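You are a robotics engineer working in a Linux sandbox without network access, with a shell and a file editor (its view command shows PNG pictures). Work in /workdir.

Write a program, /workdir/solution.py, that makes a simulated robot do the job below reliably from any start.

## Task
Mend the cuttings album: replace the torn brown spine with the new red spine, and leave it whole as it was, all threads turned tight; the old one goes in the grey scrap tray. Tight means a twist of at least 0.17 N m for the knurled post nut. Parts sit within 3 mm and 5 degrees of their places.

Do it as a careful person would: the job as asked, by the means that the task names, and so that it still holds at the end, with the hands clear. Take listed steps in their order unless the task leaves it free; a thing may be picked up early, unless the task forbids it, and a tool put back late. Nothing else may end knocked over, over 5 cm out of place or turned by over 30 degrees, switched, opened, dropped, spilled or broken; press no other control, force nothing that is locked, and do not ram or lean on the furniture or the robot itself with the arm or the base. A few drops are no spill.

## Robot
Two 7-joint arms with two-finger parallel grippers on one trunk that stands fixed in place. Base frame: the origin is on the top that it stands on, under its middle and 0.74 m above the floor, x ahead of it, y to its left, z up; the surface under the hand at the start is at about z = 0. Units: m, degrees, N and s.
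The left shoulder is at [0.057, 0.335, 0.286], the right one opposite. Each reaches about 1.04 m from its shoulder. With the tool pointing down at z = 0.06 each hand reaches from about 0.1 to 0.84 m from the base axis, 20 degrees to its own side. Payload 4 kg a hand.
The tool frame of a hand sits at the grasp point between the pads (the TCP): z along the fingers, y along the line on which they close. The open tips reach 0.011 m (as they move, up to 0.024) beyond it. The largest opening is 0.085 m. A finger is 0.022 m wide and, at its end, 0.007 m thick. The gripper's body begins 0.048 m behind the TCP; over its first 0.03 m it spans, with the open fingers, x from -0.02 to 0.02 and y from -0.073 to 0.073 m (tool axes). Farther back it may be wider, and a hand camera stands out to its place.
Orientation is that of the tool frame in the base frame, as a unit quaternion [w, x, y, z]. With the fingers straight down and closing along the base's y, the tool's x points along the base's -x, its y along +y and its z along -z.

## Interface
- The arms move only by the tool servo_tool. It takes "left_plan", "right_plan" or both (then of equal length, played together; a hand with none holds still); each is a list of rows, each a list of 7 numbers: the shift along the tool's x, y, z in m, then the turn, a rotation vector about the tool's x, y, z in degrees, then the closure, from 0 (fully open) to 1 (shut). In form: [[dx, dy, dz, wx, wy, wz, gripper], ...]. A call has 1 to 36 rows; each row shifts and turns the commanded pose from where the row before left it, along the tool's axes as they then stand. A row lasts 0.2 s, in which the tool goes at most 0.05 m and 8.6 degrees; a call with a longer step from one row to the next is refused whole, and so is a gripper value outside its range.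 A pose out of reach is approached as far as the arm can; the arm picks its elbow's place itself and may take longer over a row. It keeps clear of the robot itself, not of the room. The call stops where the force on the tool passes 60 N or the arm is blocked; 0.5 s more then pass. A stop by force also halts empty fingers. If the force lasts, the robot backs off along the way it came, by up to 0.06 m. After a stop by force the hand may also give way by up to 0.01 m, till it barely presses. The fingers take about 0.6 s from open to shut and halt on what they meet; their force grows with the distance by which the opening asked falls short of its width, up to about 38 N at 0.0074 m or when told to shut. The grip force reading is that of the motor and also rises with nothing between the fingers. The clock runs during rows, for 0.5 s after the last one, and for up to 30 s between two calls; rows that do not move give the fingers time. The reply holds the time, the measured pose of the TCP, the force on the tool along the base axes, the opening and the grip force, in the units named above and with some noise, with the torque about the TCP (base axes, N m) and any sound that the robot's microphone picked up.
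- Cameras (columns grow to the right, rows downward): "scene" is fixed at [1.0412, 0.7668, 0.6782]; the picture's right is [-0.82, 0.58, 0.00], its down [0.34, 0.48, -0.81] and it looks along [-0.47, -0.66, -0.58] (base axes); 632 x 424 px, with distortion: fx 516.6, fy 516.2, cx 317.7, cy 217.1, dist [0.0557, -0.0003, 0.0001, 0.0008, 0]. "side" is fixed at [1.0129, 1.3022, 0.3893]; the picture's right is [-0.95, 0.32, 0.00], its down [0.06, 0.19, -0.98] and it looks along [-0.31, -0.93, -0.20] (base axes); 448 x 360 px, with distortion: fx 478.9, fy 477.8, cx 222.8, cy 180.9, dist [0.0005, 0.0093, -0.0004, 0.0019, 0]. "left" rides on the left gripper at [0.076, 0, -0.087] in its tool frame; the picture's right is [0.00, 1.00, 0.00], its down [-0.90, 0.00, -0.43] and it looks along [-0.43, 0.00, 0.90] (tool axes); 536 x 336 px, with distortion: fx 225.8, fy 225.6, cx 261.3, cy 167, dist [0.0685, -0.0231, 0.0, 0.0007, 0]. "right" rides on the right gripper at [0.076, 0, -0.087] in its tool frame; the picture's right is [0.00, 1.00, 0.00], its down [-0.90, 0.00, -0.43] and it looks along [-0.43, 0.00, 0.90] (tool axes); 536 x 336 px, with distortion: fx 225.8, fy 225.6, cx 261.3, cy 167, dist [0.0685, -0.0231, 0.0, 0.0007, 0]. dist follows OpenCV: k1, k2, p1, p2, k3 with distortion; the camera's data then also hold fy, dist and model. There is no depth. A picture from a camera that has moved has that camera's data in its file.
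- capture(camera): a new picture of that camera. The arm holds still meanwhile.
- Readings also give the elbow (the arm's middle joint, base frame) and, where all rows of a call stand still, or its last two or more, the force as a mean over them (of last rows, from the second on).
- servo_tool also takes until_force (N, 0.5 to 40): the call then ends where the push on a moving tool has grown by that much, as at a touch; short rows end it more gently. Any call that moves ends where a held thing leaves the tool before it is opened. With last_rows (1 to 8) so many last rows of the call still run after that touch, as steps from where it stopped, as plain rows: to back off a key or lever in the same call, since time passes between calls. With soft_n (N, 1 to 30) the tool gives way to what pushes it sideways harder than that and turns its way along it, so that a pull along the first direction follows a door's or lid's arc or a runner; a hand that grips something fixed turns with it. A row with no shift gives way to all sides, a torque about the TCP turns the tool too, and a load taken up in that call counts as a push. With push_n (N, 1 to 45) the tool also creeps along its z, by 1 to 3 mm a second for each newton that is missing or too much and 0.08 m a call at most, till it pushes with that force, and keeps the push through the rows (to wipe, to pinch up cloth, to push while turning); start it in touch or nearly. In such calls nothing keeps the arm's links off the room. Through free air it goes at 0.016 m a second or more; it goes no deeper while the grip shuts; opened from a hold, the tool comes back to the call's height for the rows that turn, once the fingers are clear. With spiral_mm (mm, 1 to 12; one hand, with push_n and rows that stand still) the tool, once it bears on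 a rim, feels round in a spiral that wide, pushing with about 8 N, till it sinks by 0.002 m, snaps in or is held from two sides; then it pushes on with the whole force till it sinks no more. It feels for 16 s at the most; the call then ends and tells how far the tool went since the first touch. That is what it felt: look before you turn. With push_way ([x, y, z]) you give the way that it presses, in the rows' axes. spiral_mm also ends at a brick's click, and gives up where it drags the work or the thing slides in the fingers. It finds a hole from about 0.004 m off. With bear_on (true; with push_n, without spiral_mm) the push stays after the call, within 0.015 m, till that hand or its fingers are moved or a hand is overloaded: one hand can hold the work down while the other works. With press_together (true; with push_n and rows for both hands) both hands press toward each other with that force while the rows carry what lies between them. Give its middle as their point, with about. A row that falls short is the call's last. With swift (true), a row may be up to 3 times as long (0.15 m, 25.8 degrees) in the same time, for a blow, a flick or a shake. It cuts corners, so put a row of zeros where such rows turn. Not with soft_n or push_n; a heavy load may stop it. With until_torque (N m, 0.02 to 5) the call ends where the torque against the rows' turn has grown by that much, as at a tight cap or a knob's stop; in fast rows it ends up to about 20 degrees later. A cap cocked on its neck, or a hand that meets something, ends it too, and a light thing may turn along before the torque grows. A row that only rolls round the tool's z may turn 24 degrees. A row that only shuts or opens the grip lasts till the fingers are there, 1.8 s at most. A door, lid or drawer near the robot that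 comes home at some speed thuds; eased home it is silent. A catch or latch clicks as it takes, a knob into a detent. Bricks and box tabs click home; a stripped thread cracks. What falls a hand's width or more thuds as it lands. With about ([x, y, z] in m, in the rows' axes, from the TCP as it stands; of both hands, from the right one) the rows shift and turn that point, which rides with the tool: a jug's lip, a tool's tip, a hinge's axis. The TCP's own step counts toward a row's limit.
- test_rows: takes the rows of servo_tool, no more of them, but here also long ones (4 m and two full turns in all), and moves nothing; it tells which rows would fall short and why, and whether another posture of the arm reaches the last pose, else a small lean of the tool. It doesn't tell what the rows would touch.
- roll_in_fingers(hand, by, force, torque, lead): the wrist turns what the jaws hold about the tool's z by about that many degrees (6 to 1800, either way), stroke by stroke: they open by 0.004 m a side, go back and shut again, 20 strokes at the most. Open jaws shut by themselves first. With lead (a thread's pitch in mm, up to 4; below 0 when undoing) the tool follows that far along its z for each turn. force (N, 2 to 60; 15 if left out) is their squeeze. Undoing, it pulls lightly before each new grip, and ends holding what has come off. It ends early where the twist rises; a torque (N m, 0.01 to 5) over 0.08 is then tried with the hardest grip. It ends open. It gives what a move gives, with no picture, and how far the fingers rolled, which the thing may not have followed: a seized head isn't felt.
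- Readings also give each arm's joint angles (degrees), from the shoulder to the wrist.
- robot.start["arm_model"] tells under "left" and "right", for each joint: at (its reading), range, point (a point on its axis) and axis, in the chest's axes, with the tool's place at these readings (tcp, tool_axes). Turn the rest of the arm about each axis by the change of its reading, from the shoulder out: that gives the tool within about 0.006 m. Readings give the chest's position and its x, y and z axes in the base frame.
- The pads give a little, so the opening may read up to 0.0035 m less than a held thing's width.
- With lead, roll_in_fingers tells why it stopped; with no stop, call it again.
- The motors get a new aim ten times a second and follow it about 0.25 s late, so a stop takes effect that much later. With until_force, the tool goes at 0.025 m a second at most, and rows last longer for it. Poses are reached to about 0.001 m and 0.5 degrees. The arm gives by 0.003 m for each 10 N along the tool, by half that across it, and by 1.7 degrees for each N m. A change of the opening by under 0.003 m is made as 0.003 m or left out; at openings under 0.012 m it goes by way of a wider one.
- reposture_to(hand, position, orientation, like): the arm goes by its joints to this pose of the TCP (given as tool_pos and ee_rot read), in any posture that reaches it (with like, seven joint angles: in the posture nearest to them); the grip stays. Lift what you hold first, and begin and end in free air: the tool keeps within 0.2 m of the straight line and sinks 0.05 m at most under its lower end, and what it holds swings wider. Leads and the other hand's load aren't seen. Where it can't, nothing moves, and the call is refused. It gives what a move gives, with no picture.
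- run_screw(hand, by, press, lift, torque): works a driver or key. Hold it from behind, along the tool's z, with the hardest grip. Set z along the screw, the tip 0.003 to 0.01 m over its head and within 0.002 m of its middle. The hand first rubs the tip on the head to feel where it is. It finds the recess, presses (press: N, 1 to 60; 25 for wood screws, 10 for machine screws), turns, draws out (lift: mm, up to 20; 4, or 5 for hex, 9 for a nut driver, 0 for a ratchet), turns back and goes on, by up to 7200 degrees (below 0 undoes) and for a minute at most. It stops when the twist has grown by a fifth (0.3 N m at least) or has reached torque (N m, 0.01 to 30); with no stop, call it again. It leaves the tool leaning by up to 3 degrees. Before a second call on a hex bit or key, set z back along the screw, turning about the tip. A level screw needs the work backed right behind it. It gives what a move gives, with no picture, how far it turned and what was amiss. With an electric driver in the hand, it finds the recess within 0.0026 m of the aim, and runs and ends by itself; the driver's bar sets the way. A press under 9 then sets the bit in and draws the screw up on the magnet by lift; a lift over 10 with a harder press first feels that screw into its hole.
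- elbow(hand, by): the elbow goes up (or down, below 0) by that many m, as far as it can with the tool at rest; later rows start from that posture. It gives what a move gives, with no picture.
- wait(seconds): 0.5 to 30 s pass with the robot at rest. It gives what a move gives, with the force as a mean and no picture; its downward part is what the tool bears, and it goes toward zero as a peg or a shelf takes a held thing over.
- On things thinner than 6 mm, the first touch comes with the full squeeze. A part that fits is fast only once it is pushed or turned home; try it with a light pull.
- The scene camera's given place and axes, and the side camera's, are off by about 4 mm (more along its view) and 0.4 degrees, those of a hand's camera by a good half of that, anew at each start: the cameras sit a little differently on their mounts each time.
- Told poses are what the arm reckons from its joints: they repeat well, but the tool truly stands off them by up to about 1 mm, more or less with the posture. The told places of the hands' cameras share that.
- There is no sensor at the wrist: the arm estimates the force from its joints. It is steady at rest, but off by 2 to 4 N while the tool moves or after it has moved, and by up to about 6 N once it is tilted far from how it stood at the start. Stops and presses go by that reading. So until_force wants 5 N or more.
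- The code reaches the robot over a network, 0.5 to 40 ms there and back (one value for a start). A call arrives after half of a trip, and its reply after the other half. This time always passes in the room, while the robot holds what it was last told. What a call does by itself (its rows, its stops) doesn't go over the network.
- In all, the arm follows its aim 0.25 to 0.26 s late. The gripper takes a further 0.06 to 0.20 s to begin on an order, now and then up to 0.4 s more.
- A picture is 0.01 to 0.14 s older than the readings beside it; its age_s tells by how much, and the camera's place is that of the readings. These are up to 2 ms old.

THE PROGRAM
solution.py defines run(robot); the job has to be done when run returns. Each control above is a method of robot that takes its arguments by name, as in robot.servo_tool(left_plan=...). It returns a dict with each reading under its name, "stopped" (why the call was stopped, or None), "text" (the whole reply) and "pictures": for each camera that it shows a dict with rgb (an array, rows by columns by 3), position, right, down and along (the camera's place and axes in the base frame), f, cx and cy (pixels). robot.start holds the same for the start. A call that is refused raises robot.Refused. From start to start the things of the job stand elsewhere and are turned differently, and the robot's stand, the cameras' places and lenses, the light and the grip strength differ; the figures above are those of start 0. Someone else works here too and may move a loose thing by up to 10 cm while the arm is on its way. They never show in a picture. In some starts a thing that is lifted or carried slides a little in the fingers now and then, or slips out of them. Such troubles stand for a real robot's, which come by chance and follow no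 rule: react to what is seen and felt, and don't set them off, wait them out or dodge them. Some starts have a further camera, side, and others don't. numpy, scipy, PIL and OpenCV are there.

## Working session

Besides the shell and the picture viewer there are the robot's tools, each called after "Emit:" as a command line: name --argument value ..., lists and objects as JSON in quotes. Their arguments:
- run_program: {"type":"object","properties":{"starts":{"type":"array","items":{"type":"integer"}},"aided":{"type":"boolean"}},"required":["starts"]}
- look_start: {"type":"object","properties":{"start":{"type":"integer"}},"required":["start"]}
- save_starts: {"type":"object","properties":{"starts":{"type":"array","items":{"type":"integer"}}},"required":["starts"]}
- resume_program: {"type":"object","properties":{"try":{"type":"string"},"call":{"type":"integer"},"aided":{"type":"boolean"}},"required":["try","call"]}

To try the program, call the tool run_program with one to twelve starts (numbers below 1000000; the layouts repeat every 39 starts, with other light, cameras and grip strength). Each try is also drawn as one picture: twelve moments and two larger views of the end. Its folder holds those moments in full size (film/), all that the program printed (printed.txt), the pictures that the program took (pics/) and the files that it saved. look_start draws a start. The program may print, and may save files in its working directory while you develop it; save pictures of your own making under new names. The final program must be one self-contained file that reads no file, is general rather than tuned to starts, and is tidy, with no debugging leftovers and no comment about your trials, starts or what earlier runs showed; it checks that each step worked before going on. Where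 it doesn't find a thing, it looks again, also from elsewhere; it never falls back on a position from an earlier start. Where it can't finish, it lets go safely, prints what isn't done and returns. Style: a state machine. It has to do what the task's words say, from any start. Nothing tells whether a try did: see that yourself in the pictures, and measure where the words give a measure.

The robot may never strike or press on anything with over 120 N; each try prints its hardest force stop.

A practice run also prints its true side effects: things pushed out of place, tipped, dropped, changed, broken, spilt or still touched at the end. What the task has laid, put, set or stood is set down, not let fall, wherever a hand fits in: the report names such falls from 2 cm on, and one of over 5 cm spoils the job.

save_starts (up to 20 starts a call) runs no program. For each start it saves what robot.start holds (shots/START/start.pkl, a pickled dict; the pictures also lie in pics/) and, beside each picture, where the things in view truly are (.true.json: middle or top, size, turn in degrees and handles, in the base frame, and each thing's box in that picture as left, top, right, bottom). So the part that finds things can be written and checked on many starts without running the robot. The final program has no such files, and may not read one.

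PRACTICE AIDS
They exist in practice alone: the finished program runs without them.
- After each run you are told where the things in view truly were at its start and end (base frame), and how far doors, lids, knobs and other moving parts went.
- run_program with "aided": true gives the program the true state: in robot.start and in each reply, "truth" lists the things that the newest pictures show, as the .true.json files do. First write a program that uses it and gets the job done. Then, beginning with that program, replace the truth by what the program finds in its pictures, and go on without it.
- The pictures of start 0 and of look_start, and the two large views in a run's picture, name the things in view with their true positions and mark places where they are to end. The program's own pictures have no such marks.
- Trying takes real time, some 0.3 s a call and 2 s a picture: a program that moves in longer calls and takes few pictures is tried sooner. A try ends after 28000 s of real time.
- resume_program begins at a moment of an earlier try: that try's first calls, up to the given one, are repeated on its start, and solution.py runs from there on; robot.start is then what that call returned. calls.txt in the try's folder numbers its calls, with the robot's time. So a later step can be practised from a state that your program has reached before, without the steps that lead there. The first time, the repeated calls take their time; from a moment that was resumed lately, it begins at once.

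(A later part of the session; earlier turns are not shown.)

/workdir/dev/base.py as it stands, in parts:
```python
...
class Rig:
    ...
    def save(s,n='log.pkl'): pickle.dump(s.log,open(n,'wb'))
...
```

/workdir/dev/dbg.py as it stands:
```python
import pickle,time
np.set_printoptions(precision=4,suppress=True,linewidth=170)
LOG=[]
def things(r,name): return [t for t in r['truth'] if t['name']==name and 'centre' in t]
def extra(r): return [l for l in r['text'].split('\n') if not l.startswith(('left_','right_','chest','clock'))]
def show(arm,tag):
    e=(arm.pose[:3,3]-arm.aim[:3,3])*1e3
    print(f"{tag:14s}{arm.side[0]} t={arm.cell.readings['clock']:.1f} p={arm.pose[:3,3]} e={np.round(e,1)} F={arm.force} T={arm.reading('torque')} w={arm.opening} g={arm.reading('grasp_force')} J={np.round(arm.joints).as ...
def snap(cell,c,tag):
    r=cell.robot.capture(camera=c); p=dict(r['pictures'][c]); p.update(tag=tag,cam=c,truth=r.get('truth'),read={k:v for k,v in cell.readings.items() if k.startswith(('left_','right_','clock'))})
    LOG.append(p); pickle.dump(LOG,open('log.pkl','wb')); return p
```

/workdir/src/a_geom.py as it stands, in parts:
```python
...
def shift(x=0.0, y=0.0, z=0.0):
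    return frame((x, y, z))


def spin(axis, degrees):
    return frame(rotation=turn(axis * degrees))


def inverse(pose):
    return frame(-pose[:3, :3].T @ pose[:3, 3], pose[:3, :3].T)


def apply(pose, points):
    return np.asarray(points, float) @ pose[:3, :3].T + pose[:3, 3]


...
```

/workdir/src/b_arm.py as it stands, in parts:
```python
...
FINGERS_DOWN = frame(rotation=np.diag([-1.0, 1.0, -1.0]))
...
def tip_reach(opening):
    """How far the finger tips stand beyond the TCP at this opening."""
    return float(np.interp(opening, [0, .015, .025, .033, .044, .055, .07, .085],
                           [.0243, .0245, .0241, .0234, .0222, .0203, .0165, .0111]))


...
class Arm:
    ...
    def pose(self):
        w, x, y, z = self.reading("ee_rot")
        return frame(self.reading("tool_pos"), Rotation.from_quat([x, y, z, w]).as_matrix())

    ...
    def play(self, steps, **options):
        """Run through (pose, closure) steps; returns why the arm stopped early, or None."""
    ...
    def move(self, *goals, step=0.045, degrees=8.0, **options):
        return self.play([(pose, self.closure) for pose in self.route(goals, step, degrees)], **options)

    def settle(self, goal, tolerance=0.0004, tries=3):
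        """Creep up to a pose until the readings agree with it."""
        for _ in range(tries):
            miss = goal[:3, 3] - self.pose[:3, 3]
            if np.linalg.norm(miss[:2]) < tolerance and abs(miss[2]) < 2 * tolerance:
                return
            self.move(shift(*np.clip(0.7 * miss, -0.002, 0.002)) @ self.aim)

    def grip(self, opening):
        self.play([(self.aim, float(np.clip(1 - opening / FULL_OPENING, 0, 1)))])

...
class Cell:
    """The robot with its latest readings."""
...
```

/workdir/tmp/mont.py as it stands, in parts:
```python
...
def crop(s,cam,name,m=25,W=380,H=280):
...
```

```bash
cd /workdir; head -30 runs/005_start6/printed.txt | cut -c1-250; grep -n -A1 "fingers rolled" runs/005_start6/printed.txt | cut -c1-200; python3 - <<'E'
import pickle,sys
from PIL import Image,ImageDraw
L=pickle.load(open('runs/005_start6/log.pkl','rb'))
print([(i,p['tag']) for i,p in enumerate(L)])
E
cat > tmp/lg.py <<'E'
import pickle,sys
from PIL import Image,ImageDraw
def lg(path,idx,out,cols=3,k=1.0,box=None):
    L=pickle.load(open(path,'rb')); ims=[Image.fromarray(L[i]['rgb']) for i in idx]
    if box: ims=[i.crop(box) for i in ims]
    W,H=ims[0].size; W=int(W*k);H=int(H*k)
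    M=Image.new('RGB',(W*cols,H*((len(ims)+cols-1)//cols)))
    for j,(i,im) in enumerate(zip(idx,ims)):
        im=im.resize((W,H),Image.LANCZOS); ImageDraw.Draw(im).text((3,3),f"{i} {L[i]['tag']}",fill='cyan'); M.paste(im,((j%cols)*W,(j//cols)*H))
    M.save(out)
if __name__=='__main__':
    a=sys.argv; lg(a[1],eval(a[2]),a[3],int(a[4]),float(a[5]),eval(a[6]) if len(a)>6 else None)
E
```

```text
repost        l t=13.5 p=[0.4754 0.1243 0.1499] e=[ 0.4 -0.4 -0.1] F=[1.  0.6 0.9] T=[0.07, -0.18, 0.08] w=0.085 g=0.0 J=[ 12  32 -21  96  14  54 140] sw=13
repost        l t=18.9 p=[0.445  0.1241 0.1501] e=[-0.  -0.   0.1] F=[-1.   0.3  0.8] T=[0.17, -0.5, 0.09] w=0.085 g=0.2 J=[ 13  29 -21 101  13  52  49] sw=12
[ 13.  29. -21. 101.  13.  52.  49.]
repost        l t=24.1 p=[0.4452 0.1244 0.1501] e=[0.2 0.3 0.1] F=[ 0.1  0.2 -0.2] T=[-0.11, -0.13, -0.04] w=0.085 g=0.0 J=[ 14  29 -19 102  12  51 -40] sw=11
[ 13.  29. -21. 101.  13.  52. -41.]
repost        l t=29.5 p=[0.4451 0.1241 0.1498] e=[ 0.1 -0.  -0.2] F=[-0.1 -1.1  0.6] T=[0.07, -0.06, 0.14] w=0.085 g=0.0 J=[  14   29  -21  102   13   51 -131] sw=12
[  13.   29.  -21.  101.   13.   52. -131.]
mid           l t=36.8 p=[0.494  0.1996 0.1196] e=[ 0.3 -0.4 -0.4] F=[-2.4 -1.4 -0.6] T=[0.13, -0.56, 0.3] w=0.085 g=0.1 J=[  4  34 -19 100  14  48   0] sw=12
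wound         l t=42.1 p=[0.4936 0.2005 0.1204] e=[-0.1  0.5  0.4] F=[-1.   0.1  1. ] T=[0.02, -0.25, 0.18] w=0.0335 g=0.0 J=[-17  45 -55 100  43  59 119] sw=38
down          l t=45.1 p=[0.4934 0.2    0.0794] e=[-0.6  0.1  0.2] F=[-0.3 -0.8 -0.2] T=[0.04, -0.17, 0.1] w=0.0335 g=0.0 J=[-15  48 -52 102  46  54 116] sw=38
stroke        l t=50.0 p=[0.4935 0.1996 0.0798] e=[-0.5 -0.3 -0.2] F=[-2.4 -3.3 -2.5] T=[0.34, -0.04, 0.09] w=0.0242 g=16.8 J=[ 55  51  65 104 -53  62 -84] sw=-46
 back         l t=54.8 p=[0.4948 0.1999 0.0809] e=[0.8 0.  0.9] F=[-0.6 -0.6 -1.4] T=[0.15, -0.22, 0.04] w=0.0316 g=0.1 J=[-22  60 -72 101  62  69 105] sw=58
stroke        l t=59.8 p=[0.4937 0.1998 0.0812] e=[-0.3 -0.1  0.4] F=[-3.   0.3 -4.7] T=[0.19, -0.26, 0.1] w=0.025 g=19.7 J=[ 55  51  65 104 -53  62 -85] sw=-46
 back         l t=65.1 p=[0.4945 0.2007 0.0822] e=[0.5 0.8 1.4] F=[-2.6 -0.6  0.7] T=[0.13, -0.5, 0.31] w=0.032 g=0.0 J=[-22  59 -71 102  61  67 105] sw=57
stroke        l t=69.9 p=[0.4935 0.1998 0.0818] e=[-0.5 -0.1  0.2] F=[-1.4 -1.6 -1.7] T=[0.11, -0.08, 0.23] w=0.0242 g=18.5 J=[ 56  52  66 104 -54  63 -83] sw=-47
 back         l t=74.7 p=[0.4942 0.2005 0.0826] e=[0.2 0.6 1. ] F=[-0.4 -0.2 -1.3] T=[0.06, -0.39, 0.14] w=0.0316 g=0.1 J=[-21  56 -66 101  58  64 108] sw=52
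stroke        l t=79.6 p=[0.4938 0.1994 0.0834] e=[-0.2 -0.5  1. ] F=[-3.5  0.1 -3.9] T=[-0.06, -0.41, 0.09] w=0.025 g=19.4 J=[ 57  54  69 104 -56  65 -82] sw=-50
 back         l t=85.2 p=[0.4942 0.2    0.0835] e=[0.2 0.1 1.1] F=[-1.7 -0.4 -1.7] T=[0.0, -0.5, 0.15] w=0.032 g=0.2 J=[-21  56 -67 101  58  64 107] sw=52
stroke        l t=90.2 p=[0.4936 0.1996 0.0846] e=[-0.4 -0.3  1.4] F=[-2.5 -0.4 -3.3] T=[0.02, -0.28, 0.17] w=0.0242 g=18.0 J=[ 56  53  68 104 -55  64 -83] sw=-49
 back         l t=95.7 p=[0.4938 0.1991 0.0855] e=[-0.2 -0.8  2.3] F=[-0.1 -1.5  0.7] T=[0.34, -0.15, 0.1] w=0.0316 g=0.0 J=[-22  59 -71 101  61  68 105] sw=57
stroke        l t=100.4 p=[0.4936 0.1992 0.0861] e=[-0.4 -0.7  2.1] F=[-1.5  0.2 -3.6] T=[0.29, -0.29, 0.35] w=0.025 g=19.1 J=[ 57  54  71 104 -57  66 -82] sw=-52
 back         l t=105.2 p=[0.4938 0.1994 0.0869] e=[-0.2 -0.5  2.9] F=[-0.2 -0.2  1. ] T=[0.05, -0.18, 0.28] w=0.032 g=0.1 J=[-22  59 -71 101  60  68 106] sw=57
[{'name': 'knurled post nut', 'centre': [0.496, 0.049, 0.059], 'size': [0.025, 0.025, 0.01], 'yaw': 91.0, 'tilt': 0, 'foot_top_z': [0.054, 0.064]}, {'name': 'knurled post nut', 'centre': [0.493, 0.199, 0.064], 'size': [0.025, 0.025, 0.01], 'yaw': -1.
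['fingers rolled: -310.0', 'strokes: 2', 'stopped: it has come off its thread and is still held']
rolled        l t=118.2 p=[0.4943 0.1994 0.0921] e=[0. 0. 0.] F=[-0.7 -0.3 -0.3] T=[0.18, -0.24, 0.12] w=0.025 g=33.4 J=[  26   35   14  103  -11   44 -143] sw=-7
lifted        l t=119.3 p=[0.494  0.1998 0.1125] e=[-0.3  0.4  0.4] F=[-0.4 -0.3 -1.1] T=[0.25, -0.14, 0.14] w=0.025 g=20.2 J=[  26   33   14  102  -11   47 -144] sw=-7
carried       l t=125.8 p=[0.3585 0.198  0.101 ] e=[-0.2  0.4  1. ] F=[ 0.  -1.2  0.8] T=[0.41, -0.12, 0.09] w=0.025 g=20.1 J=[-12  31 -48 124  37  40  27] sw=25
stopped in row 3 (left hand): the force on the tool changed by as much as was asked; the commanded pose now lies on the row's line, as far along as the tool got
set           l t=127.9 p=[0.3585 0.198  0.06  ] e=[0. 0. 0.] F=[-1.5  0.   0.2] T=[0.08, -0.32, 0.19] w=0.025 g=19.8 J=[ -6  35 -41 127  44  33  21] sw=24
elbow         l t=132.1 p=[0.3585 0.197  0.12  ] e=[0. 0. 0.] F=[-1.3 -0.3 -1.1] T=[0.09, -0.54, 0.05] w=0.0398 g=0.0 J=[ 19  20  -6 124   4  36  61] sw=3
24:['fingers rolled: -310.0', 'strokes: 2', 'stopped: it has come off its thread and is still held']
25-rolled        l t=118.2 p=[0.4943 0.1994 0.0921] e=[0. 0. 0.] F=[-0.7 -0.3 -0.3] T=[0.18, -0.24, 0.12] w=0.025 g=33.4 J=[  26   35   14  103  -11   44 -143] sw=-7
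--
47:['fingers rolled: -310.0', 'strokes: 2', 'stopped: it has come off its thread and is still held']
48-rolled        l t=215.9 p=[0.4956 0.0489 0.0921] e=[0. 0. 0.] F=[-0.9 -0.4 -0.5] T=[0.2, -0.32, 0.1] w=0.025 g=32.5 J=[  42   42   16   89  -14   51 -145] sw=-9
[(0, 'cal'), (1, 'cal'), (2, 'cal'), (3, 'cal'), (4, 'six'), (5, 'lifted'), (6, 'carried'), (7, 'parked'), (8, 'six'), (9, 'lifted'), (10, 'carried'), (11, 'parked'), (12, 'bar on stack'), (13, 'bar gripped'), (14, 'bar lifted'), (15, 'bar carried'), (16, 'bar parked'), (17, 'strip on stack'), (18, 'strip gripped'), (19, 'strip lifted'), (20, 'strip carried'), (21, 'strip parked'), (22, 'spine on stack'), (23, 'spine gripped'), (24, 'spine lifted'), (25, 'spine lifted'), (26, 'bare'), (27, 'bare')]
```

```bash
cd /workdir; python3 tmp/lg.py runs/005_start6/log.pkl "[1,5,6,12,14,15,17,19,20,22,26,27]" tmp/a.png 3 1.1; python3 - <<'E'
import pickle
L=pickle.load(open('/workdir/runs/005_start6/log.pkl','rb'))
print([t for t in L[4]['truth'] if 'nut' in t['name']][1])
E
```

```text
{'name': 'knurled post nut', 'centre': [0.493, 0.199, 0.064], 'size': [0.025, 0.025, 0.01], 'yaw': -1.0, 'tilt': 0, 'foot_top_z': [0.059, 0.069]}
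```

View /workdir/tmp/a.png

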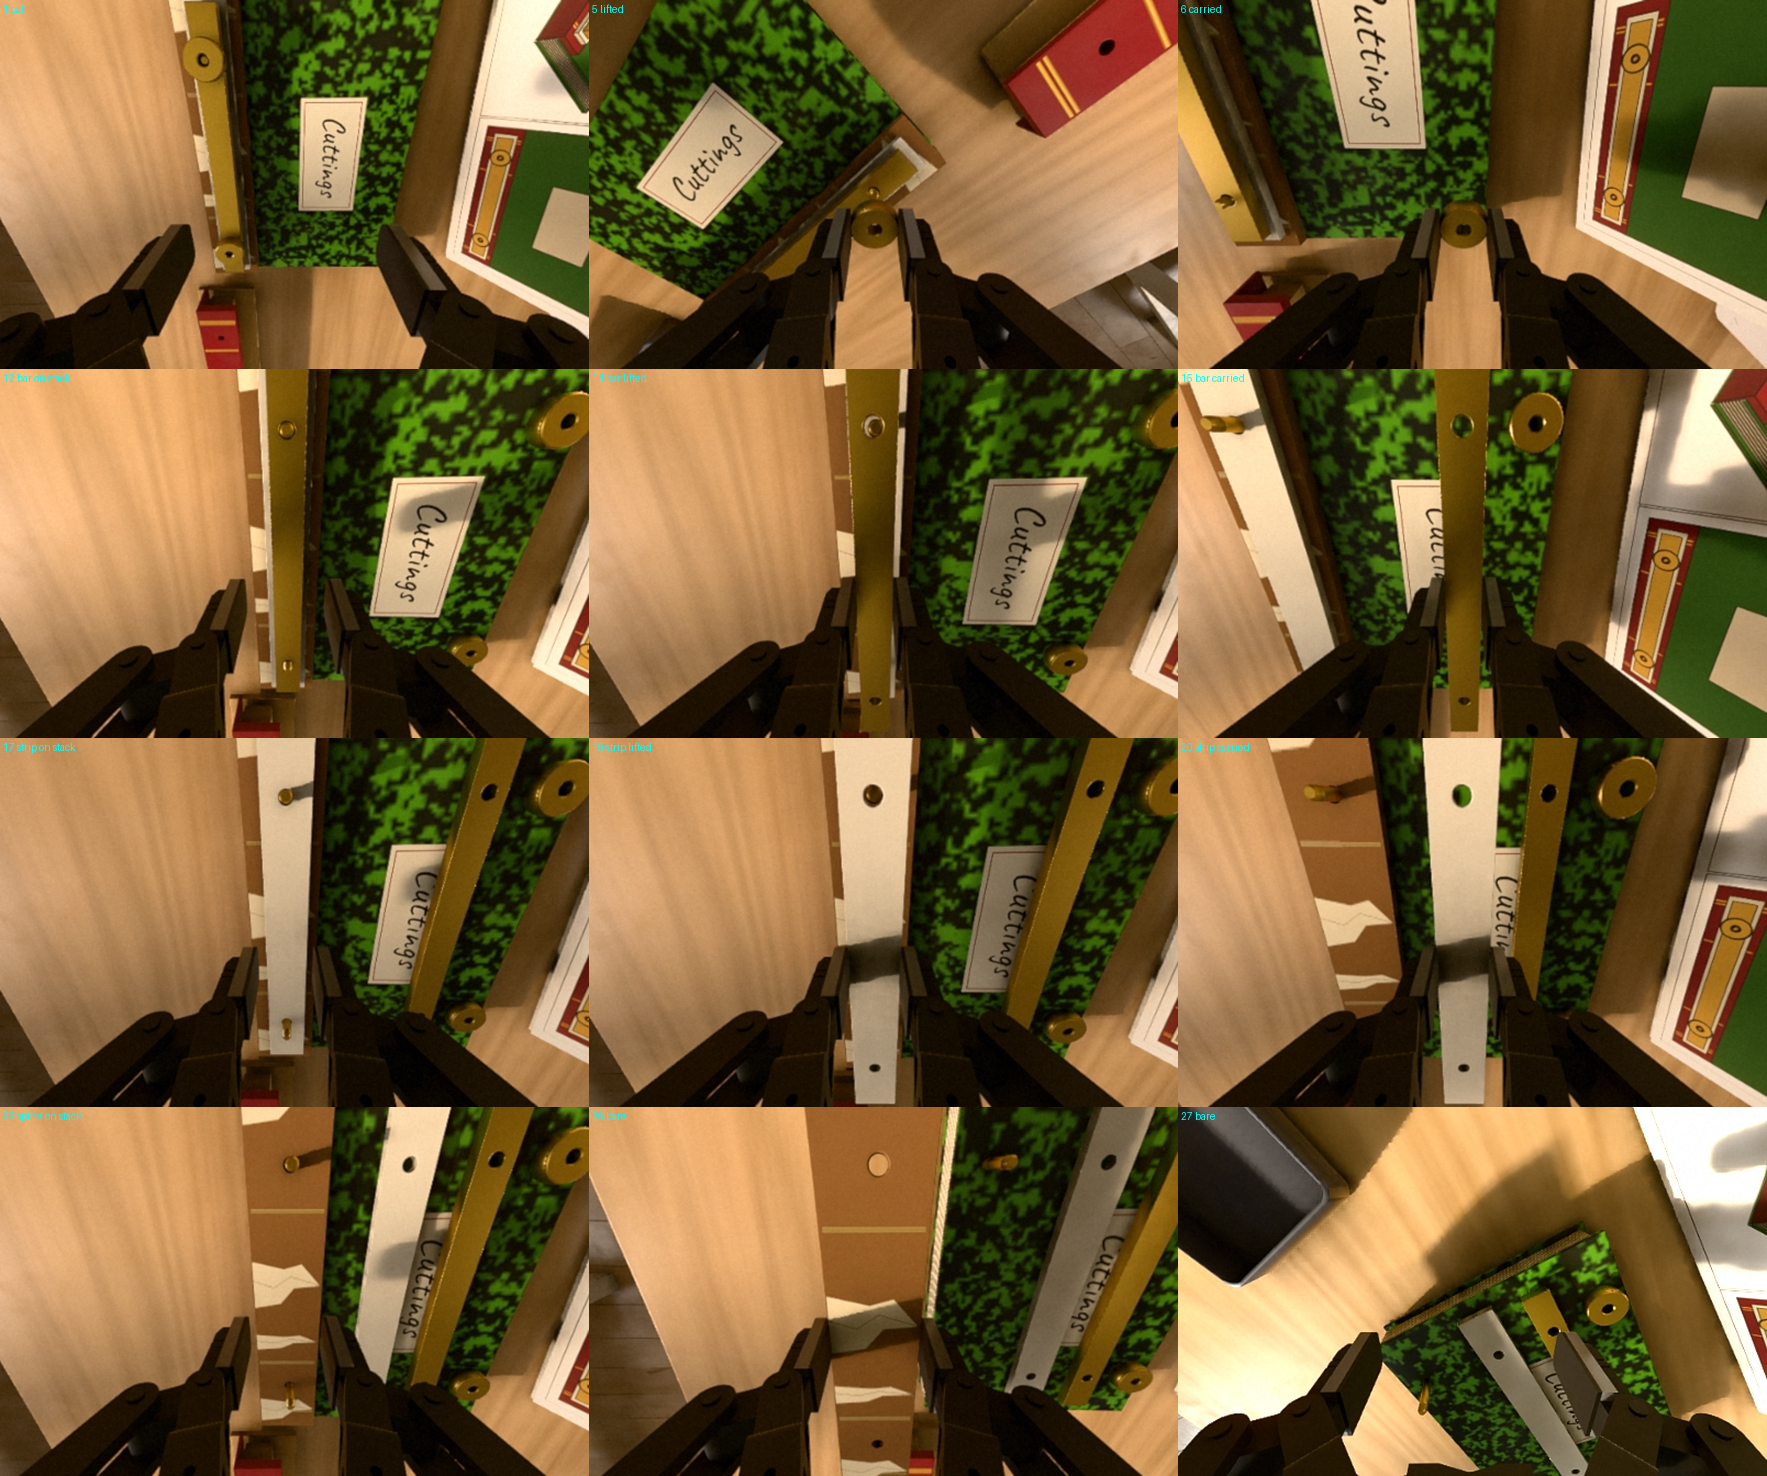

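```bash
cd /workdir; grep -n "" runs/005_start6/calls.txt | sed -n 28,42p | cut -d: -f2- | tr '\n' ';'; cat > dev/e4.py <<'E'
def run(robot):
    cell=Cell(robot); arm=cell.arms['left']; ch=arm.chain; R=cell.arms['right']
    bar=things(robot.start,'brass clamp bar')[0]; A=shift(*bar['centre'][:2],0)@spin(Z,bar['yaw'])
    tr=things(robot.start,'grey scrap tray')[0]; T=shift(*tr['centre'][:2],0)@spin(Z,tr['yaw'])
    R.move(T@shift(0,0.05,0.2)@spin(Z,-90)@FINGERS_DOWN); snap(cell,'right','tray')
    for yaw in (-90,0):
        g=A@shift(0,0.07,0.17)@spin(Z,yaw)@FINGERS_DOWN; arm.move(g); snap(cell,'left','album'); show(arm,'album')
    s=things(robot.start,'new red spine')[0]; th=s['tilt'] if s['centre'][2]<0.015 else -s['tilt']
    S=shift(*s['centre'])@spin(Z,s['yaw'])@spin(X,-th)@shift(0,0.002,0.017)
    flip=0 if s['yaw']>0 else 180
    base=shift(*S[:2,3],0)@spin(Z,s['yaw']+flip)
    for yaw in (-90,0):
        arm.move(base@shift(0,0,0.17)@spin(Z,yaw)@FINGERS_DOWN); snap(cell,'left','red')
    delta=max(0,th-33)
    def G(t): return S@shift(0,0.020,0)@spin(X,delta)@shift(0,-0.022,-t+tip_reach(0.044))@spin(Z,flip)@FINGERS_DOWN
    arm.grip(0.054); arm.move(G(-0.05)); snap(cell,'left','red near'); arm.move(G(-0.006)); arm.settle(G(-0.006))
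    print('th',th,(arm.move(G(0.007),step=0.003,until_force=6) or '')[:30]); show(arm,'touch')
    print('depth',apply(inverse(G(0)),arm.pose[:3,3])*1e3)
    arm.play([(shift(z=-0.0005)@arm.aim,1-0.049/0.085),(shift(z=-0.0012)@arm.aim,1-0.049/0.085)]); arm.grip(0.034); show(arm,'closed'); print('depth',apply(inverse(G(0)),arm.pose[:3,3])*1e3)
    snap(cell,'left','closed')
    print(arm.move(shift(z=0.04)@arm.aim,step=0.01)); show(arm,'lifted'); p=snap(cell,'left','lifted'); print(things(p,'new red spine'))
    print(arm.move(shift(*arm.aim[:2,3],0.10)@spin(Z,s['yaw']+flip)@FINGERS_DOWN)); show(arm,'level'); p=snap(cell,'left','level'); print(things(p,'new red spine'))
E
cat src/a_geom.py src/b_arm.py dev/dbg.py dev/e4.py > solution.py
```

```text
28 100.4 s servo_tool;29 105.2 s servo_tool;30 105.2 s capture;31 118.2 s roll_in_fingers;32 119.3 s servo_tool;33 119.4 s capture;34 125.8 s servo_tool;35 125.8 s capture;36 126.7 s servo_tool;37 127.9 s servo_tool;38 128.9 s servo_tool;39 129.8 s servo_tool;40 129.8 s capture;41 132.1 s elbow;42 135.9 s reposture_to;
```

Emit:
run_program --starts '[2,14,4,23,3,0]' --aided true

```text
start 2: the program ran to its end; ended at 31 s after 25 calls; force stops 0; side effects: none; picture: runs/006_start2/film.png
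truly, at the start (base frame, m): green album block middle [0.527, 0.115, 0.03], turned 56.0 degrees; new red spine middle [0.594, 0.467, 0.004], turned -89.0 degrees; packing strip middle [0.581, 0.078, 0.043], turned 56.0 degrees; brass clamp bar middle [0.581, 0.078, 0.05], turned 56.0 degrees; knurled post nut middle [0.539, 0.016, 0.059], turned 56.0 degrees; knurled post nut middle [0.624, 0.14, 0.059], turned 56.0 degrees; torn brown spine middle [0.583, 0.077, 0.023], turned 56.0 degrees; grey scrap tray top [0.506, -0.212, 0.004], turned 82.0 degrees; grey scrap tray middle [0.506, -0.212, 0.015], turned 82.0 degrees; small yellow t-shirt middle [0.302, -0.403, 0.043], its own corners (two of the hem, then the upper outer ends) [[0.364, -0.415, 0.007], [0.285, -0.428, 0.007], [0.278, -0.335, 0.026], [0.357, -0.46, 0.006]], the middle of its top edge [0.211, -0.349, 0.006], 15% lying open; small linen hamper middle [0.305, -0.402, 0.045], turned 90.0 degrees; album leaflet middle [0.242, 0.228, 0.133], turned 84.0 degrees; spine rest middle [0.461, 0.407, 0.018], turned 78.0 degrees
truly, at the end (base frame, m): green album block middle [0.527, 0.115, 0.03], turned 56.0 degrees; new red spine middle [0.594, 0.467, 0.004], turned -89.0 degrees; packing strip middle [0.581, 0.078, 0.043], turned 56.0 degrees; brass clamp bar middle [0.581, 0.078, 0.05], turned 56.0 degrees; knurled post nut middle [0.539, 0.016, 0.059], turned 56.0 degrees; knurled post nut middle [0.624, 0.14, 0.059], turned 56.0 degrees; torn brown spine middle [0.583, 0.077, 0.023], turned 56.0 degrees; grey scrap tray top [0.506, -0.212, 0.004], turned 82.0 degrees; spine rest middle [0.461, 0.407, 0.018], turned 78.0 degrees; grey scrap tray middle [0.506, -0.212, 0.015], turned 82.0 degrees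; red patch lead middle [0.394, 0.599, 0.003]; purple patch plug middle [0.519, 0.599, -0.143], turned 90.0 degrees; small yellow t-shirt middle [0.302, -0.403, 0.043], its own corners (two of the hem, then the upper outer ends) [[0.364, -0.415, 0.007], [0.285, -0.428, 0.007], [0.278, -0.335, 0.026], [0.357, -0.46, 0.006]], the middle of its top edge [0.211, -0.349, 0.006], 15% lying open; small linen hamper middle [0.305, -0.402, 0.045], turned 90.0 degrees; white patch lead middle [0.394, 0.66, 0.003]; purple patch lead middle [0.406, 0.582, -0.147]
album         l t=3.2 p=[0.5229 0.1163 0.1695] e=[-0.1 -0.8 -0.5] F=[-1.4 -2.1 -1.8] T=[0.33, -0.05, -0.09] w=0.085 g=0.0 J=[ -4  46 -54  84  38  70 160] sw=39
album         l t=6.2 p=[0.5232 0.1172 0.1698] e=[ 0.2  0.1 -0.2] F=[-0.6 -0.7  0.6] T=[0.18, 0.01, -0.24] w=0.085 g=0.0 J=[  6  38 -32  84  21  64  82] sw=22
th 33 stopped in row 17 (left hand):
touch         l t=25.5 p=[0.6176 0.4676 0.0706] e=[0. 0. 0.] F=[-1.8  0.5 -0.4] T=[0.01, 0.09, -0.1] w=0.0542 g=0.0 J=[-10  80   6  14   0 116 102] sw=2
depth [ -0.188   16.4746 -29.5127]
closed        l t=27.5 p=[0.6187 0.4667 0.0726] e=[ 1.1 -0.9  3.2] F=[-3.3  0.8 -2.7] T=[-0.07, 0.01, -0.01] w=0.0343 g=0.1 J=[-10  80   6  13   0 116 102] sw=2
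depth [  0.731   16.6546 -31.7805]
None
lifted        l t=29.2 p=[0.6155 0.4672 0.1016] e=[-2.1 -0.4 -7.8] F=[-0.2 -0.1 -1.7] T=[0.12, 0.28, -0.32] w=0.0343 g=0.0 J=[-10  76   6  16   1 117 102] sw=1
[{'name': 'new red spine', 'centre': [0.594, 0.467, 0.004], 'size': [0.24, 0.044, 0.034], 'yaw': -89.0, 'tilt': 33, 'foot_top_z': [-0.022, 0.03]}]
None
level         l t=30.9 p=[0.6157 0.468  0.0915] e=[-1.9  0.4 -8.5] F=[-4.4  0.7 -1.5] T=[-0.08, -0.66, -0.16] w=0.0343 g=0.0 J=[-13  47   2  76  -2  56 104] sw=0
[{'name': 'new red spine', 'centre': [0.594, 0.467, 0.004], 'size': [0.24, 0.044, 0.034], 'yaw': -89.0, 'tilt': 33, 'foot_top_z': [-0.022, 0.03]}]

start 14: the program ran to its end; ended at 25 s after 25 calls; force stops 0; side effects: ca spine is still touched; picture: runs/006_start14/film.png
truly, at the start (base frame, m): green album block middle [0.496, -0.093, 0.03], turned 73.0 degrees; new red spine middle [0.565, 0.263, 0.007], turned -97.0 degrees; packing strip middle [0.559, -0.112, 0.043], turned 73.0 degrees; brass clamp bar middle [0.559, -0.112, 0.05], turned 73.0 degrees; knurled post nut middle [0.537, -0.184, 0.059], turned 73.0 degrees; knurled post nut middle [0.581, -0.041, 0.059], turned 73.0 degrees; torn brown spine middle [0.561, -0.113, 0.023], turned 73.0 degrees; grey scrap tray top [0.498, -0.416, 0.004], turned 95.0 degrees; spine rest middle [0.509, 0.197, 0.018], turned 85.0 degrees; grey scrap tray middle [0.498, -0.416, 0.015], turned 95.0 degrees; small yellow t-shirt middle [0.302, -0.603, 0.043], its own corners (two of the hem, then the upper outer ends) [[0.364, -0.615, 0.007], [0.285, -0.628, 0.007], [0.278, -0.535, 0.026], [0.357, -0.66, 0.006]], the middle of its top edge [0.211, -0.549, 0.006], 15% lying open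; small linen hamper middle [0.305, -0.602, 0.045], turned 90.0 degrees; album leaflet middle [0.19, 0.01, 0.133], turned 99.0 degrees
truly, at the end (base frame, m): green album block middle [0.496, -0.093, 0.03], turned 73.0 degrees; new red spine middle [0.581, 0.261, 0.068], turned -97.0 degrees; packing strip middle [0.559, -0.112, 0.043], turned 73.0 degrees; brass clamp bar middle [0.559, -0.112, 0.05], turned 73.0 degrees; knurled post nut middle [0.537, -0.184, 0.059], turned 73.0 degrees; knurled post nut middle [0.581, -0.041, 0.059], turned 73.0 degrees; torn brown spine middle [0.561, -0.113, 0.023], turned 73.0 degrees; grey scrap tray top [0.498, -0.416, 0.004], turned 95.0 degrees; spine rest middle [0.507, 0.198, 0.018], turned 84.0 degrees; grey scrap tray middle [0.498, -0.416, 0.015], turned 95.0 degrees; red patch lead middle [0.394, 0.399, 0.003]; small yellow t-shirt middle [0.302, -0.603, 0.043], its own corners (two of the hem, then the upper outer ends) [[0.364, -0.615, 0.007], [0.285, -0.628, 0.007], [0.278, -0.535, 0.026], [0.357, -0.66, 0.006]], the middle of its top edge [0.211, -0.549, 0.006], 15% lying open; small linen hamper middle [0.305, -0.602, 0.045], turned 90.0 degrees; white patch lead middle [0.394, 0.46, 0.003]; red patch plug middle [0.281, 0.383, 0.007], turned 90.0 degrees; red patch plug middle [0.281, 0.417, 0.007], turned 90.0 degrees
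album         l t=3.1 p=[ 0.4913 -0.0917  0.1703] e=[-0.8 -0.2  0.3] F=[ 1.5  0.4 -0.4] T=[-0.01, 0.22, 0.11] w=0.0851 g=0.0 J=[ 34  49 -24  61  18  74 142] sw=20
album         l t=6.2 p=[ 0.4918 -0.0918  0.1701] e=[-0.3 -0.3  0.1] F=[ 0.7 -0.4  0. ] T=[0.06, 0.22, 0.11] w=0.0851 g=0.1 J=[43 47 -3 61  2 73 62] sw=4
th 40 
touch         l t=19.7 p=[0.5847 0.2608 0.034 ] e=[ 2.2 -0.1  3.4] F=[ 1.3 -0.4  6.4] T=[0.03, -0.43, 0.11] w=0.0544 g=0.9 J=[  8  73   1  38  -1 101  90] sw=2
depth [-0.2172 -0.0105  2.9526]
closed        l t=21.7 p=[0.5835 0.261  0.0332] e=[1.  0.1 3.8] F=[-1.5 -1.   7.9] T=[0.18, -0.34, 0.05] w=0.044 g=40.1 J=[  7  73   1  39  -1 101  90] sw=2
depth [-0.2695  0.5732  4.2855]
None
lifted        l t=23.1 p=[0.5826 0.261  0.0694] e=[ 0.1  0.1 -0. ] F=[-2.1  0.1 -1. ] T=[-0.08, -0.18, 0.02] w=0.044 g=40.2 J=[  7  70   0  38   0 105  90] sw=3
[{'name': 'new red spine', 'centre': [0.564, 0.263, 0.043], 'size': [0.24, 0.044, 0.034], 'yaw': -97.0, 'tilt': 41, 'foot_top_z': [0.016, 0.071]}]
None
level         l t=24.8 p=[0.5823 0.261  0.0999] e=[-0.2  0.1 -0.1] F=[ 0.2  0.9 -1.4] T=[-0.14, 0.06, 0.03] w=0.044 g=40.9 J=[ 6 42 -1 86  1 52 89] sw=2
[{'name': 'new red spine', 'centre': [0.581, 0.261, 0.068], 'size': [0.24, 0.044, 0.034], 'yaw': -97.0, 'tilt': 8, 'foot_top_z': [0.048, 0.088]}]

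start 4: the program ran to its end; ended at 26 s after 25 calls; force stops 0; side effects: none; picture: runs/006_start4/film.png
truly, at the start (base frame, m): green album block middle [0.493, 0.104, 0.03], turned 75.0 degrees; new red spine middle [0.561, 0.444, 0.004], turned 99.0 degrees; packing strip middle [0.557, 0.087, 0.043], turned 75.0 degrees; brass clamp bar middle [0.557, 0.087, 0.05], turned 75.0 degrees; knurled post nut middle [0.538, 0.014, 0.059], turned 75.0 degrees; knurled post nut middle [0.576, 0.16, 0.059], turned 75.0 degrees; torn brown spine middle [0.558, 0.087, 0.023], turned 75.0 degrees; grey scrap tray top [0.488, -0.246, 0.004], turned 87.0 degrees; grey scrap tray middle [0.488, -0.246, 0.015], turned 87.0 degrees; spine rest middle [0.469, 0.439, 0.018], turned 85.0 degrees; album leaflet middle [0.236, 0.061, 0.133], turned 81.0 degrees; small yellow t-shirt middle [0.302, -0.403, 0.043], its own corners (two of the hem, then the upper outer ends) [[0.365, -0.415, 0.007], [0.286, -0.427, 0.007], [0.279, -0.335, 0.026], [0.357, -0.46, 0.006]], the middle of its top edge [0.211, -0.349, 0.006], 15% lying open; small linen hamper middle [0.305, -0.402, 0.045], turned 90.0 degrees; red patch lead middle [0.394, 0.6, 0.003]
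truly, at the end (base frame, m): green album block middle [0.493, 0.104, 0.03], turned 75.0 degrees; new red spine middle [0.561, 0.444, 0.004], turned 99.0 degrees; packing strip middle [0.557, 0.087, 0.043], turned 75.0 degrees; brass clamp bar middle [0.557, 0.087, 0.05], turned 75.0 degrees; knurled post nut middle [0.538, 0.014, 0.059], turned 75.0 degrees; knurled post nut middle [0.576, 0.16, 0.059], turned 75.0 degrees; torn brown spine middle [0.558, 0.087, 0.023], turned 75.0 degrees; grey scrap tray top [0.488, -0.246, 0.004], turned 87.0 degrees; spine rest middle [0.47, 0.439, 0.018], turned 85.0 degrees; grey scrap tray middle [0.488, -0.246, 0.015], turned 87.0 degrees; red patch lead middle [0.394, 0.6, 0.003]; small yellow t-shirt middle [0.302, -0.403, 0.043], its own corners (two of the hem, then the upper outer ends) [[0.365, -0.415, 0.007], [0.286, -0.427, 0.007], [0.279, -0.335, 0.026], [0.357, -0.46, 0.006]], the middle of its top edge [0.211, -0.349, 0.006], 15% lying open; small linen hamper middle [0.305, -0.402, 0.045], turned 90.0 degrees; white patch lead middle [0.394, 0.66, 0.003]; red patch plug middle [0.281, 0.583, 0.007], turned 90.0 degrees; red patch plug middle [0.281, 0.617, 0.007], turned 90.0 degrees
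album         l t=3.6 p=[0.4896 0.106  0.1704] e=[0.2 0.9 0.4] F=[-1.1  2.1 -0.9] T=[-0.26, 0.01, 0.18] w=0.0853 g=0.1 J=[ -5  44 -57  89  39  68 135] sw=40
album         l t=7.3 p=[0.4891 0.105  0.1701] e=[-0.3 -0.1  0.1] F=[-0.1  1.2 -0.2] T=[-0.14, 0.07, 0.19] w=0.0853 g=0.1 J=[  6  36 -34  90  22  61  59] sw=22
th 33 stopped in row 2 (left hand): 
touch         l t=19.8 p=[0.5361 0.44   0.0433] e=[0. 0. 0.] F=[-0.4 -0.4  4.2] T=[0.04, 0.32, 0.11] w=0.0544 g=0.1 J=[ -4  39  16 130  31 -24  62] sw=-9
depth [ 0.0555 -0.2537 -7.4951]
closed        l t=22.2 p=[0.5344 0.4396 0.0409] e=[-1.7 -0.4 -1.2] F=[ 0.  -0.7  4.6] T=[0.01, 0.52, 0.19] w=0.0344 g=0.8 J=[ -3  40  17 131  30 -26  63] sw=-10
depth [ 0.1847  2.5141 -6.4309]
None
lifted        l t=23.8 p=[0.5339 0.4405 0.0799] e=[-2.2  0.5 -2.2] F=[ 1.1  1.1 -1.7] T=[0.0, -0.03, -0.2] w=0.0344 g=0.0 J=[ -5  33  14 131  34 -19  60] sw=-6
[{'name': 'new red spine', 'centre': [0.561, 0.444, 0.004], 'size': [0.24, 0.044, 0.034], 'yaw': 99.0, 'tilt': 33, 'foot_top_z': [-0.022, 0.03]}]
None
level         l t=25.6 p=[0.5338 0.4399 0.0987] e=[-2.3 -0.1 -1.3] F=[ 0.6  1.9 -0.5] T=[-0.42, 0.02, 0.22] w=0.0344 g=0.1 J=[-30  40 -28  96  24  49  74] sw=19
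[{'name': 'new red spine', 'centre': [0.561, 0.444, 0.004], 'size': [0.24, 0.044, 0.034], 'yaw': 99.0, 'tilt': 33, 'foot_top_z': [-0.022, 0.03]}]

start 23: the program ran to its end; ended at 26 s after 25 calls; force stops 0; side effects: none; picture: runs/006_start23/film.png
truly, at the start (base frame, m): green album block middle [0.621, -0.099, 0.03], turned 83.0 degrees; new red spine middle [0.479, 0.249, 0.007], turned 104.0 degrees; packing strip middle [0.687, -0.106, 0.043], turned 83.0 degrees; brass clamp bar middle [0.687, -0.106, 0.05], turned 83.0 degrees; knurled post nut middle [0.678, -0.181, 0.059], turned 83.0 degrees; knurled post nut middle [0.695, -0.032, 0.059], turned 83.0 degrees; torn brown spine middle [0.688, -0.106, 0.023], turned 83.0 degrees; grey scrap tray top [0.508, -0.429, 0.004], turned 80.0 degrees; album leaflet middle [0.26, -0.01, 0.133], turned 71.0 degrees; spine rest middle [0.52, 0.238, 0.018], turned 104.0 degrees; grey scrap tray middle [0.508, -0.429, 0.015], turned 80.0 degrees; red patch lead middle [0.394, 0.4, 0.003]; small yellow t-shirt middle [0.302, -0.603, 0.043], its own corners (two of the hem, then the upper outer ends) [[0.365, -0.615, 0.007], [0.286, -0.627, 0.007], [0.279, -0.535, 0.026], [0.357, -0.66, 0.006]], the middle of its top edge [0.211, -0.549, 0.006], 15% lying open
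truly, at the end (base frame, m): green album block middle [0.621, -0.099, 0.03], turned 83.0 degrees; new red spine middle [0.479, 0.249, 0.007], turned 104.0 degrees; packing strip middle [0.687, -0.106, 0.043], turned 83.0 degrees; brass clamp bar middle [0.687, -0.106, 0.05], turned 83.0 degrees; knurled post nut middle [0.678, -0.181, 0.059], turned 83.0 degrees; knurled post nut middle [0.695, -0.032, 0.059], turned 83.0 degrees; torn brown spine middle [0.688, -0.106, 0.023], turned 83.0 degrees; grey scrap tray top [0.508, -0.429, 0.004], turned 80.0 degrees; spine rest middle [0.52, 0.238, 0.018], turned 104.0 degrees; red patch lead middle [0.394, 0.4, 0.003]; grey scrap tray middle [0.508, -0.429, 0.015], turned 80.0 degrees; red patch plug middle [0.281, 0.383, 0.007], turned 90.0 degrees; white patch lead middle [0.394, 0.46, 0.003]; red patch plug middle [0.281, 0.417, 0.007], turned 90.0 degrees; white patch plug middle [0.281, 0.444, 0.007], turned 90.0 degrees; small yellow t-shirt middle [0.302, -0.603, 0.043], its own corners (two of the hem, then the upper outer ends) [[0.365, -0.615, 0.007], [0.286, -0.627, 0.007], [0.279, -0.535, 0.026], [0.357, -0.66, 0.006]], the middle of its top edge [0.211, -0.549, 0.006], 15% lying open
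album         l t=4.1 p=[ 0.6179 -0.0978  0.1705] e=[ 0.4 -0.3  0.5] F=[-1.8 -1.5  0.9] T=[0.23, -0.27, 0.16] w=0.0853 g=0.0 J=[ 36  69 -16  14  15  98 148] sw=23
album         l t=7.2 p=[ 0.6171 -0.0976  0.1697] e=[-0.4 -0.1 -0.3] F=[-0.4 -1.6  0.9] T=[0.41, 0.09, -0.05] w=0.0853 g=0.1 J=[ 36  68 -10  16   9  96  58] sw=16
th 40 stopped in row 6 (left hand): 
touch         l t=20.6 p=[0.4535 0.2437 0.0663] e=[0. 0. 0.] F=[-3.1 -2.8  2.7] T=[0.37, -0.14, 0.33] w=0.0545 g=0.1 J=[ 63  42  49 143  21 -22  23] sw=-29
depth [ -1.0264 -12.3787 -27.5151]
closed        l t=22.8 p=[0.4548 0.2439 0.0667] e=[1.3 0.2 1.6] F=[-2.7 -2.4  1.5] T=[0.32, -0.26, 0.33] w=0.0345 g=0.1 J=[ 63  42  49 143  21 -22  23] sw=-30
depth [ -0.906  -13.695  -27.1372]
None
lifted        l t=24.3 p=[0.4537 0.2427 0.1047] e=[ 0.2 -1.  -0.4] F=[-0.5 -2.4 -0.9] T=[0.47, -0.1, 0.34] w=0.0345 g=0.0 J=[ 67  33  52 142  23 -13  25] sw=-26
[{'name': 'new red spine', 'centre': [0.479, 0.249, 0.007], 'size': [0.24, 0.044, 0.034], 'yaw': 104.0, 'tilt': 40, 'foot_top_z': [-0.02, 0.034]}]
None
level         l t=26.2 p=[0.4538 0.2434 0.1003] e=[ 0.3 -0.3  0.3] F=[-1.6 -2.2  1.3] T=[0.34, -0.24, 0.1] w=0.0345 g=0.1 J=[  4  30 -11 111   9  40  55] sw=7
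[{'name': 'new red spine', 'centre': [0.479, 0.249, 0.007], 'size': [0.24, 0.044, 0.034], 'yaw': 104.0, 'tilt': 40, 'foot_top_z': [-0.02, 0.034]}]

start 3: the program ran to its end; ended at 23 s after 23 calls; force stops 0; side effects: ca spine is still touched; picture: runs/006_start3/film.png
truly, at the start (base frame, m): green album block middle [0.586, -0.083, 0.03], turned 102.0 degrees; new red spine middle [0.415, 0.238, 0.007], turned -74.0 degrees; packing strip middle [0.651, -0.069, 0.043], turned 102.0 degrees; brass clamp bar middle [0.651, -0.069, 0.05], turned 102.0 degrees; knurled post nut middle [0.667, -0.142, 0.059], turned 102.0 degrees; knurled post nut middle [0.635, 0.005, 0.059], turned 102.0 degrees; torn brown spine middle [0.652, -0.068, 0.023], turned 102.0 degrees; grey scrap tray top [0.551, -0.429, 0.004], turned 94.0 degrees; album leaflet middle [0.242, -0.019, 0.133], turned 103.0 degrees; grey scrap tray middle [0.551, -0.429, 0.015], turned 94.0 degrees; spine rest middle [0.491, 0.224, 0.018], turned 92.0 degrees; small yellow t-shirt middle [0.302, -0.603, 0.043], its own corners (two of the hem, then the upper outer ends) [[0.365, -0.615, 0.007], [0.286, -0.627, 0.007], [0.279, -0.535, 0.026], [0.357, -0.66, 0.006]], the middle of its top edge [0.211, -0.549, 0.006], 15% lying open; small linen hamper middle [0.305, -0.602, 0.045], turned 90.0 degrees; red patch plug middle [0.281, 0.383, 0.007], turned 90.0 degrees
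truly, at the end (base frame, m): green album block middle [0.586, -0.083, 0.03], turned 102.0 degrees; new red spine middle [0.428, 0.242, 0.068], turned -74.0 degrees; packing strip middle [0.651, -0.069, 0.043], turned 102.0 degrees; brass clamp bar middle [0.651, -0.069, 0.05], turned 102.0 degrees; knurled post nut middle [0.667, -0.142, 0.059], turned 102.0 degrees; knurled post nut middle [0.635, 0.005, 0.059], turned 102.0 degrees; torn brown spine middle [0.652, -0.068, 0.023], turned 102.0 degrees; grey scrap tray top [0.551, -0.429, 0.004], turned 94.0 degrees; spine rest middle [0.491, 0.224, 0.018], turned 92.0 degrees; red patch lead middle [0.394, 0.4, 0.003]; grey scrap tray middle [0.551, -0.429, 0.015], turned 94.0 degrees; red patch plug middle [0.281, 0.383, 0.007], turned 90.0 degrees; white patch lead middle [0.394, 0.46, 0.003]; red patch plug middle [0.281, 0.417, 0.007], turned 90.0 degrees; small yellow t-shirt middle [0.302, -0.603, 0.043], its own corners (two of the hem, then the upper outer ends) [[0.365, -0.615, 0.007], [0.286, -0.627, 0.007], [0.279, -0.535, 0.026], [0.357, -0.66, 0.006]], the middle of its top edge [0.211, -0.549, 0.006], 15% lying open; small linen hamper middle [0.305, -0.602, 0.045], turned 90.0 degrees
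album         l t=3.6 p=[ 0.5827 -0.0847  0.1701] e=[ 0.2 -1.1  0.1] F=[-0.7  0.   2.2] T=[0.07, -0.1, -0.1] w=0.0853 g=0.0 J=[ 35  58 -12  38  10  85 126] sw=13
album         l t=6.6 p=[ 0.5825 -0.0837  0.1706] e=[-0.  -0.1  0.6] F=[-0.5  0.6  2.1] T=[-0.03, 0.06, -0.08] w=0.0853 g=0.1 J=[40 57  5 39 -4 84 41] sw=-1
th 26 
touch         l t=17.9 p=[0.4291 0.2414 0.0366] e=[ 0.5 -0.5  0.7] F=[-0.7  0.2  1.9] T=[0.23, -0.2, -0.02] w=0.0545 g=0.0 J=[  6  48   0  95 -11  62  76] sw=1
depth [ 0.6182 -0.0486  6.2433]
closed        l t=20.0 p=[0.4295 0.2413 0.0362] e=[ 0.9 -0.6  1.5] F=[-1.2 -0.3  4.4] T=[0.24, -0.18, -0.01] w=0.0435 g=35.4 J=[  6  48   0  95 -11  62  76] sw=1
depth [ 0.8246 -0.5448  6.4463]
None
lifted        l t=21.5 p=[0.4291 0.2408 0.0757] e=[ 0.5 -1.1  1. ] F=[-1.5  0.4 -0.5] T=[0.1, -0.22, -0.01] w=0.0435 g=35.6 J=[  6  44   0  94 -10  67  75] sw=1
[{'name': 'new red spine', 'centre': [0.415, 0.238, 0.047], 'size': [0.24, 0.044, 0.034], 'yaw': -74.0, 'tilt': 26, 'foot_top_z': [0.022, 0.072]}]
None
level         l t=22.9 p=[0.4281 0.2413 0.1003] e=[-0.5 -0.6  0.3] F=[-2.2 -0.7  0.7] T=[0.11, -0.35, -0.1] w=0.0435 g=35.8 J=[ 17  27   5 117  -3  37  64] sw=-1
[{'name': 'new red spine', 'centre': [0.428, 0.242, 0.068], 'size': [0.24, 0.044, 0.034], 'yaw': -74.0, 'tilt': 0, 'foot_top_z': [0.051, 0.086]}]

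start 0: the program ran to its end; ended at 23 s after 23 calls; force stops 0; side effects: ca spine is still touched; picture: runs/006_start0/film.png
truly, at the start (base frame, m): green album block middle [0.567, 0.106, 0.03], turned 105.0 degrees; new red spine middle [0.589, 0.431, 0.023], turned 108.0 degrees; packing strip middle [0.631, 0.124, 0.043], turned 105.0 degrees; brass clamp bar middle [0.631, 0.124, 0.05], turned 105.0 degrees; knurled post nut middle [0.651, 0.052, 0.059], turned 105.0 degrees; knurled post nut middle [0.611, 0.196, 0.059], turned 105.0 degrees; torn brown spine middle [0.633, 0.124, 0.023], turned 105.0 degrees; grey scrap tray top [0.546, -0.223, 0.004], turned 105.0 degrees; grey scrap tray middle [0.546, -0.223, 0.015], turned 105.0 degrees; spine rest middle [0.527, 0.399, 0.018], turned 84.0 degrees; album leaflet middle [0.21, 0.008, 0.133], turned 86.0 degrees; small yellow t-shirt middle [0.302, -0.403, 0.043], its own corners (two of the hem, then the upper outer ends) [[0.365, -0.415, 0.007], [0.286, -0.427, 0.007], [0.279, -0.335, 0.026], [0.357, -0.46, 0.006]], the middle of its top edge [0.211, -0.349, 0.006], 15% lying open; small linen hamper middle [0.305, -0.402, 0.045], turned 90.0 degrees
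truly, at the end (base frame, m): green album block middle [0.567, 0.106, 0.03], turned 105.0 degrees; new red spine middle [0.598, 0.435, 0.065], turned 108.0 degrees; packing strip middle [0.631, 0.124, 0.043], turned 105.0 degrees; brass clamp bar middle [0.631, 0.124, 0.05], turned 105.0 degrees; knurled post nut middle [0.651, 0.052, 0.059], turned 105.0 degrees; knurled post nut middle [0.611, 0.196, 0.059], turned 105.0 degrees; torn brown spine middle [0.633, 0.124, 0.023], turned 105.0 degrees; grey scrap tray top [0.546, -0.223, 0.004], turned 105.0 degrees; spine rest middle [0.527, 0.399, 0.018], turned 84.0 degrees; grey scrap tray middle [0.546, -0.223, 0.015], turned 105.0 degrees; orange patch plug middle [0.519, 0.537, -0.143], turned 90.0 degrees; red patch lead middle [0.394, 0.6, 0.003]; purple patch plug middle [0.519, 0.565, -0.143], turned 90.0 degrees; small yellow t-shirt middle [0.302, -0.403, 0.043], its own corners (two of the hem, then the upper outer ends) [[0.365, -0.415, 0.007], [0.286, -0.427, 0.007], [0.279, -0.335, 0.026], [0.357, -0.46, 0.006]], the middle of its top edge [0.211, -0.349, 0.006], 15% lying open; small linen hamper middle [0.305, -0.402, 0.045], turned 90.0 degrees; white patch lead middle [0.394, 0.66, 0.003]
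album         l t=2.9 p=[0.5633 0.1047 0.1697] e=[-0.1 -1.2 -0.3] F=[ 0.9 -0.1 -2.5] T=[-0.1, 0.09, 0.21] w=0.0852 g=0.0 J=[  1  48 -46  74  34  72 117] sw=35
album         l t=6.0 p=[0.5636 0.1054 0.1705] e=[ 0.2 -0.5  0.5] F=[ 1.  -0.4 -1.6] T=[0.05, 0.11, 0.02] w=0.0852 g=0.0 J=[ 11  42 -24  75  17  67  39] sw=18
th -17 
touch         l t=17.7 p=[0.5982 0.4332 0.0538] e=[ 0.2 -0.7  0. ] F=[-0.5 -1.2  0.1] T=[0.14, -0.16, 0.03] w=0.0544 g=0.0 J=[-21  62 -22  58  16  80  74] sw=21
depth [ 0.7506 -0.0125  6.9889]
closed        l t=20.5 p=[0.5987 0.4336 0.053 ] e=[ 0.7 -0.3  0.4] F=[-1.1 -0.2  2.7] T=[0.08, -0.22, 0.06] w=0.0435 g=31.6 J=[-21  62 -22  58  16  80  74] sw=21
depth [ 0.5247 -0.8193  7.5788]
None
lifted        l t=21.9 p=[0.5987 0.433  0.0929] e=[ 0.7 -0.9  0.3] F=[-0.4  0.6 -1. ] T=[-0.13, -0.07, 0.05] w=0.0435 g=31.6 J=[-21  59 -22  57  16  84  74] sw=21
[{'name': 'new red spine', 'centre': [0.589, 0.431, 0.059], 'size': [0.24, 0.044, 0.034], 'yaw': 108.0, 'tilt': 17, 'foot_top_z': [0.037, 0.082]}]
None
level         l t=23.2 p=[0.5982 0.4337 0.1004] e=[ 0.2 -0.2  0.4] F=[-1.4  1.2 -1.4] T=[-0.21, -0.26, 0.1] w=0.0435 g=31.1 J=[-24  46 -24  81  20  57  68] sw=19
[{'name': 'new red spine', 'centre': [0.598, 0.435, 0.065], 'size': [0.24, 0.044, 0.034], 'yaw': 108.0, 'tilt': 0, 'foot_top_z': [0.048, 0.083]}]
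```

```bash
cd /workdir; ls runs
```

```text
003_start1
004_start6
005_start6
006_start0
006_start14
006_start2
006_start23
006_start3
006_start4
```

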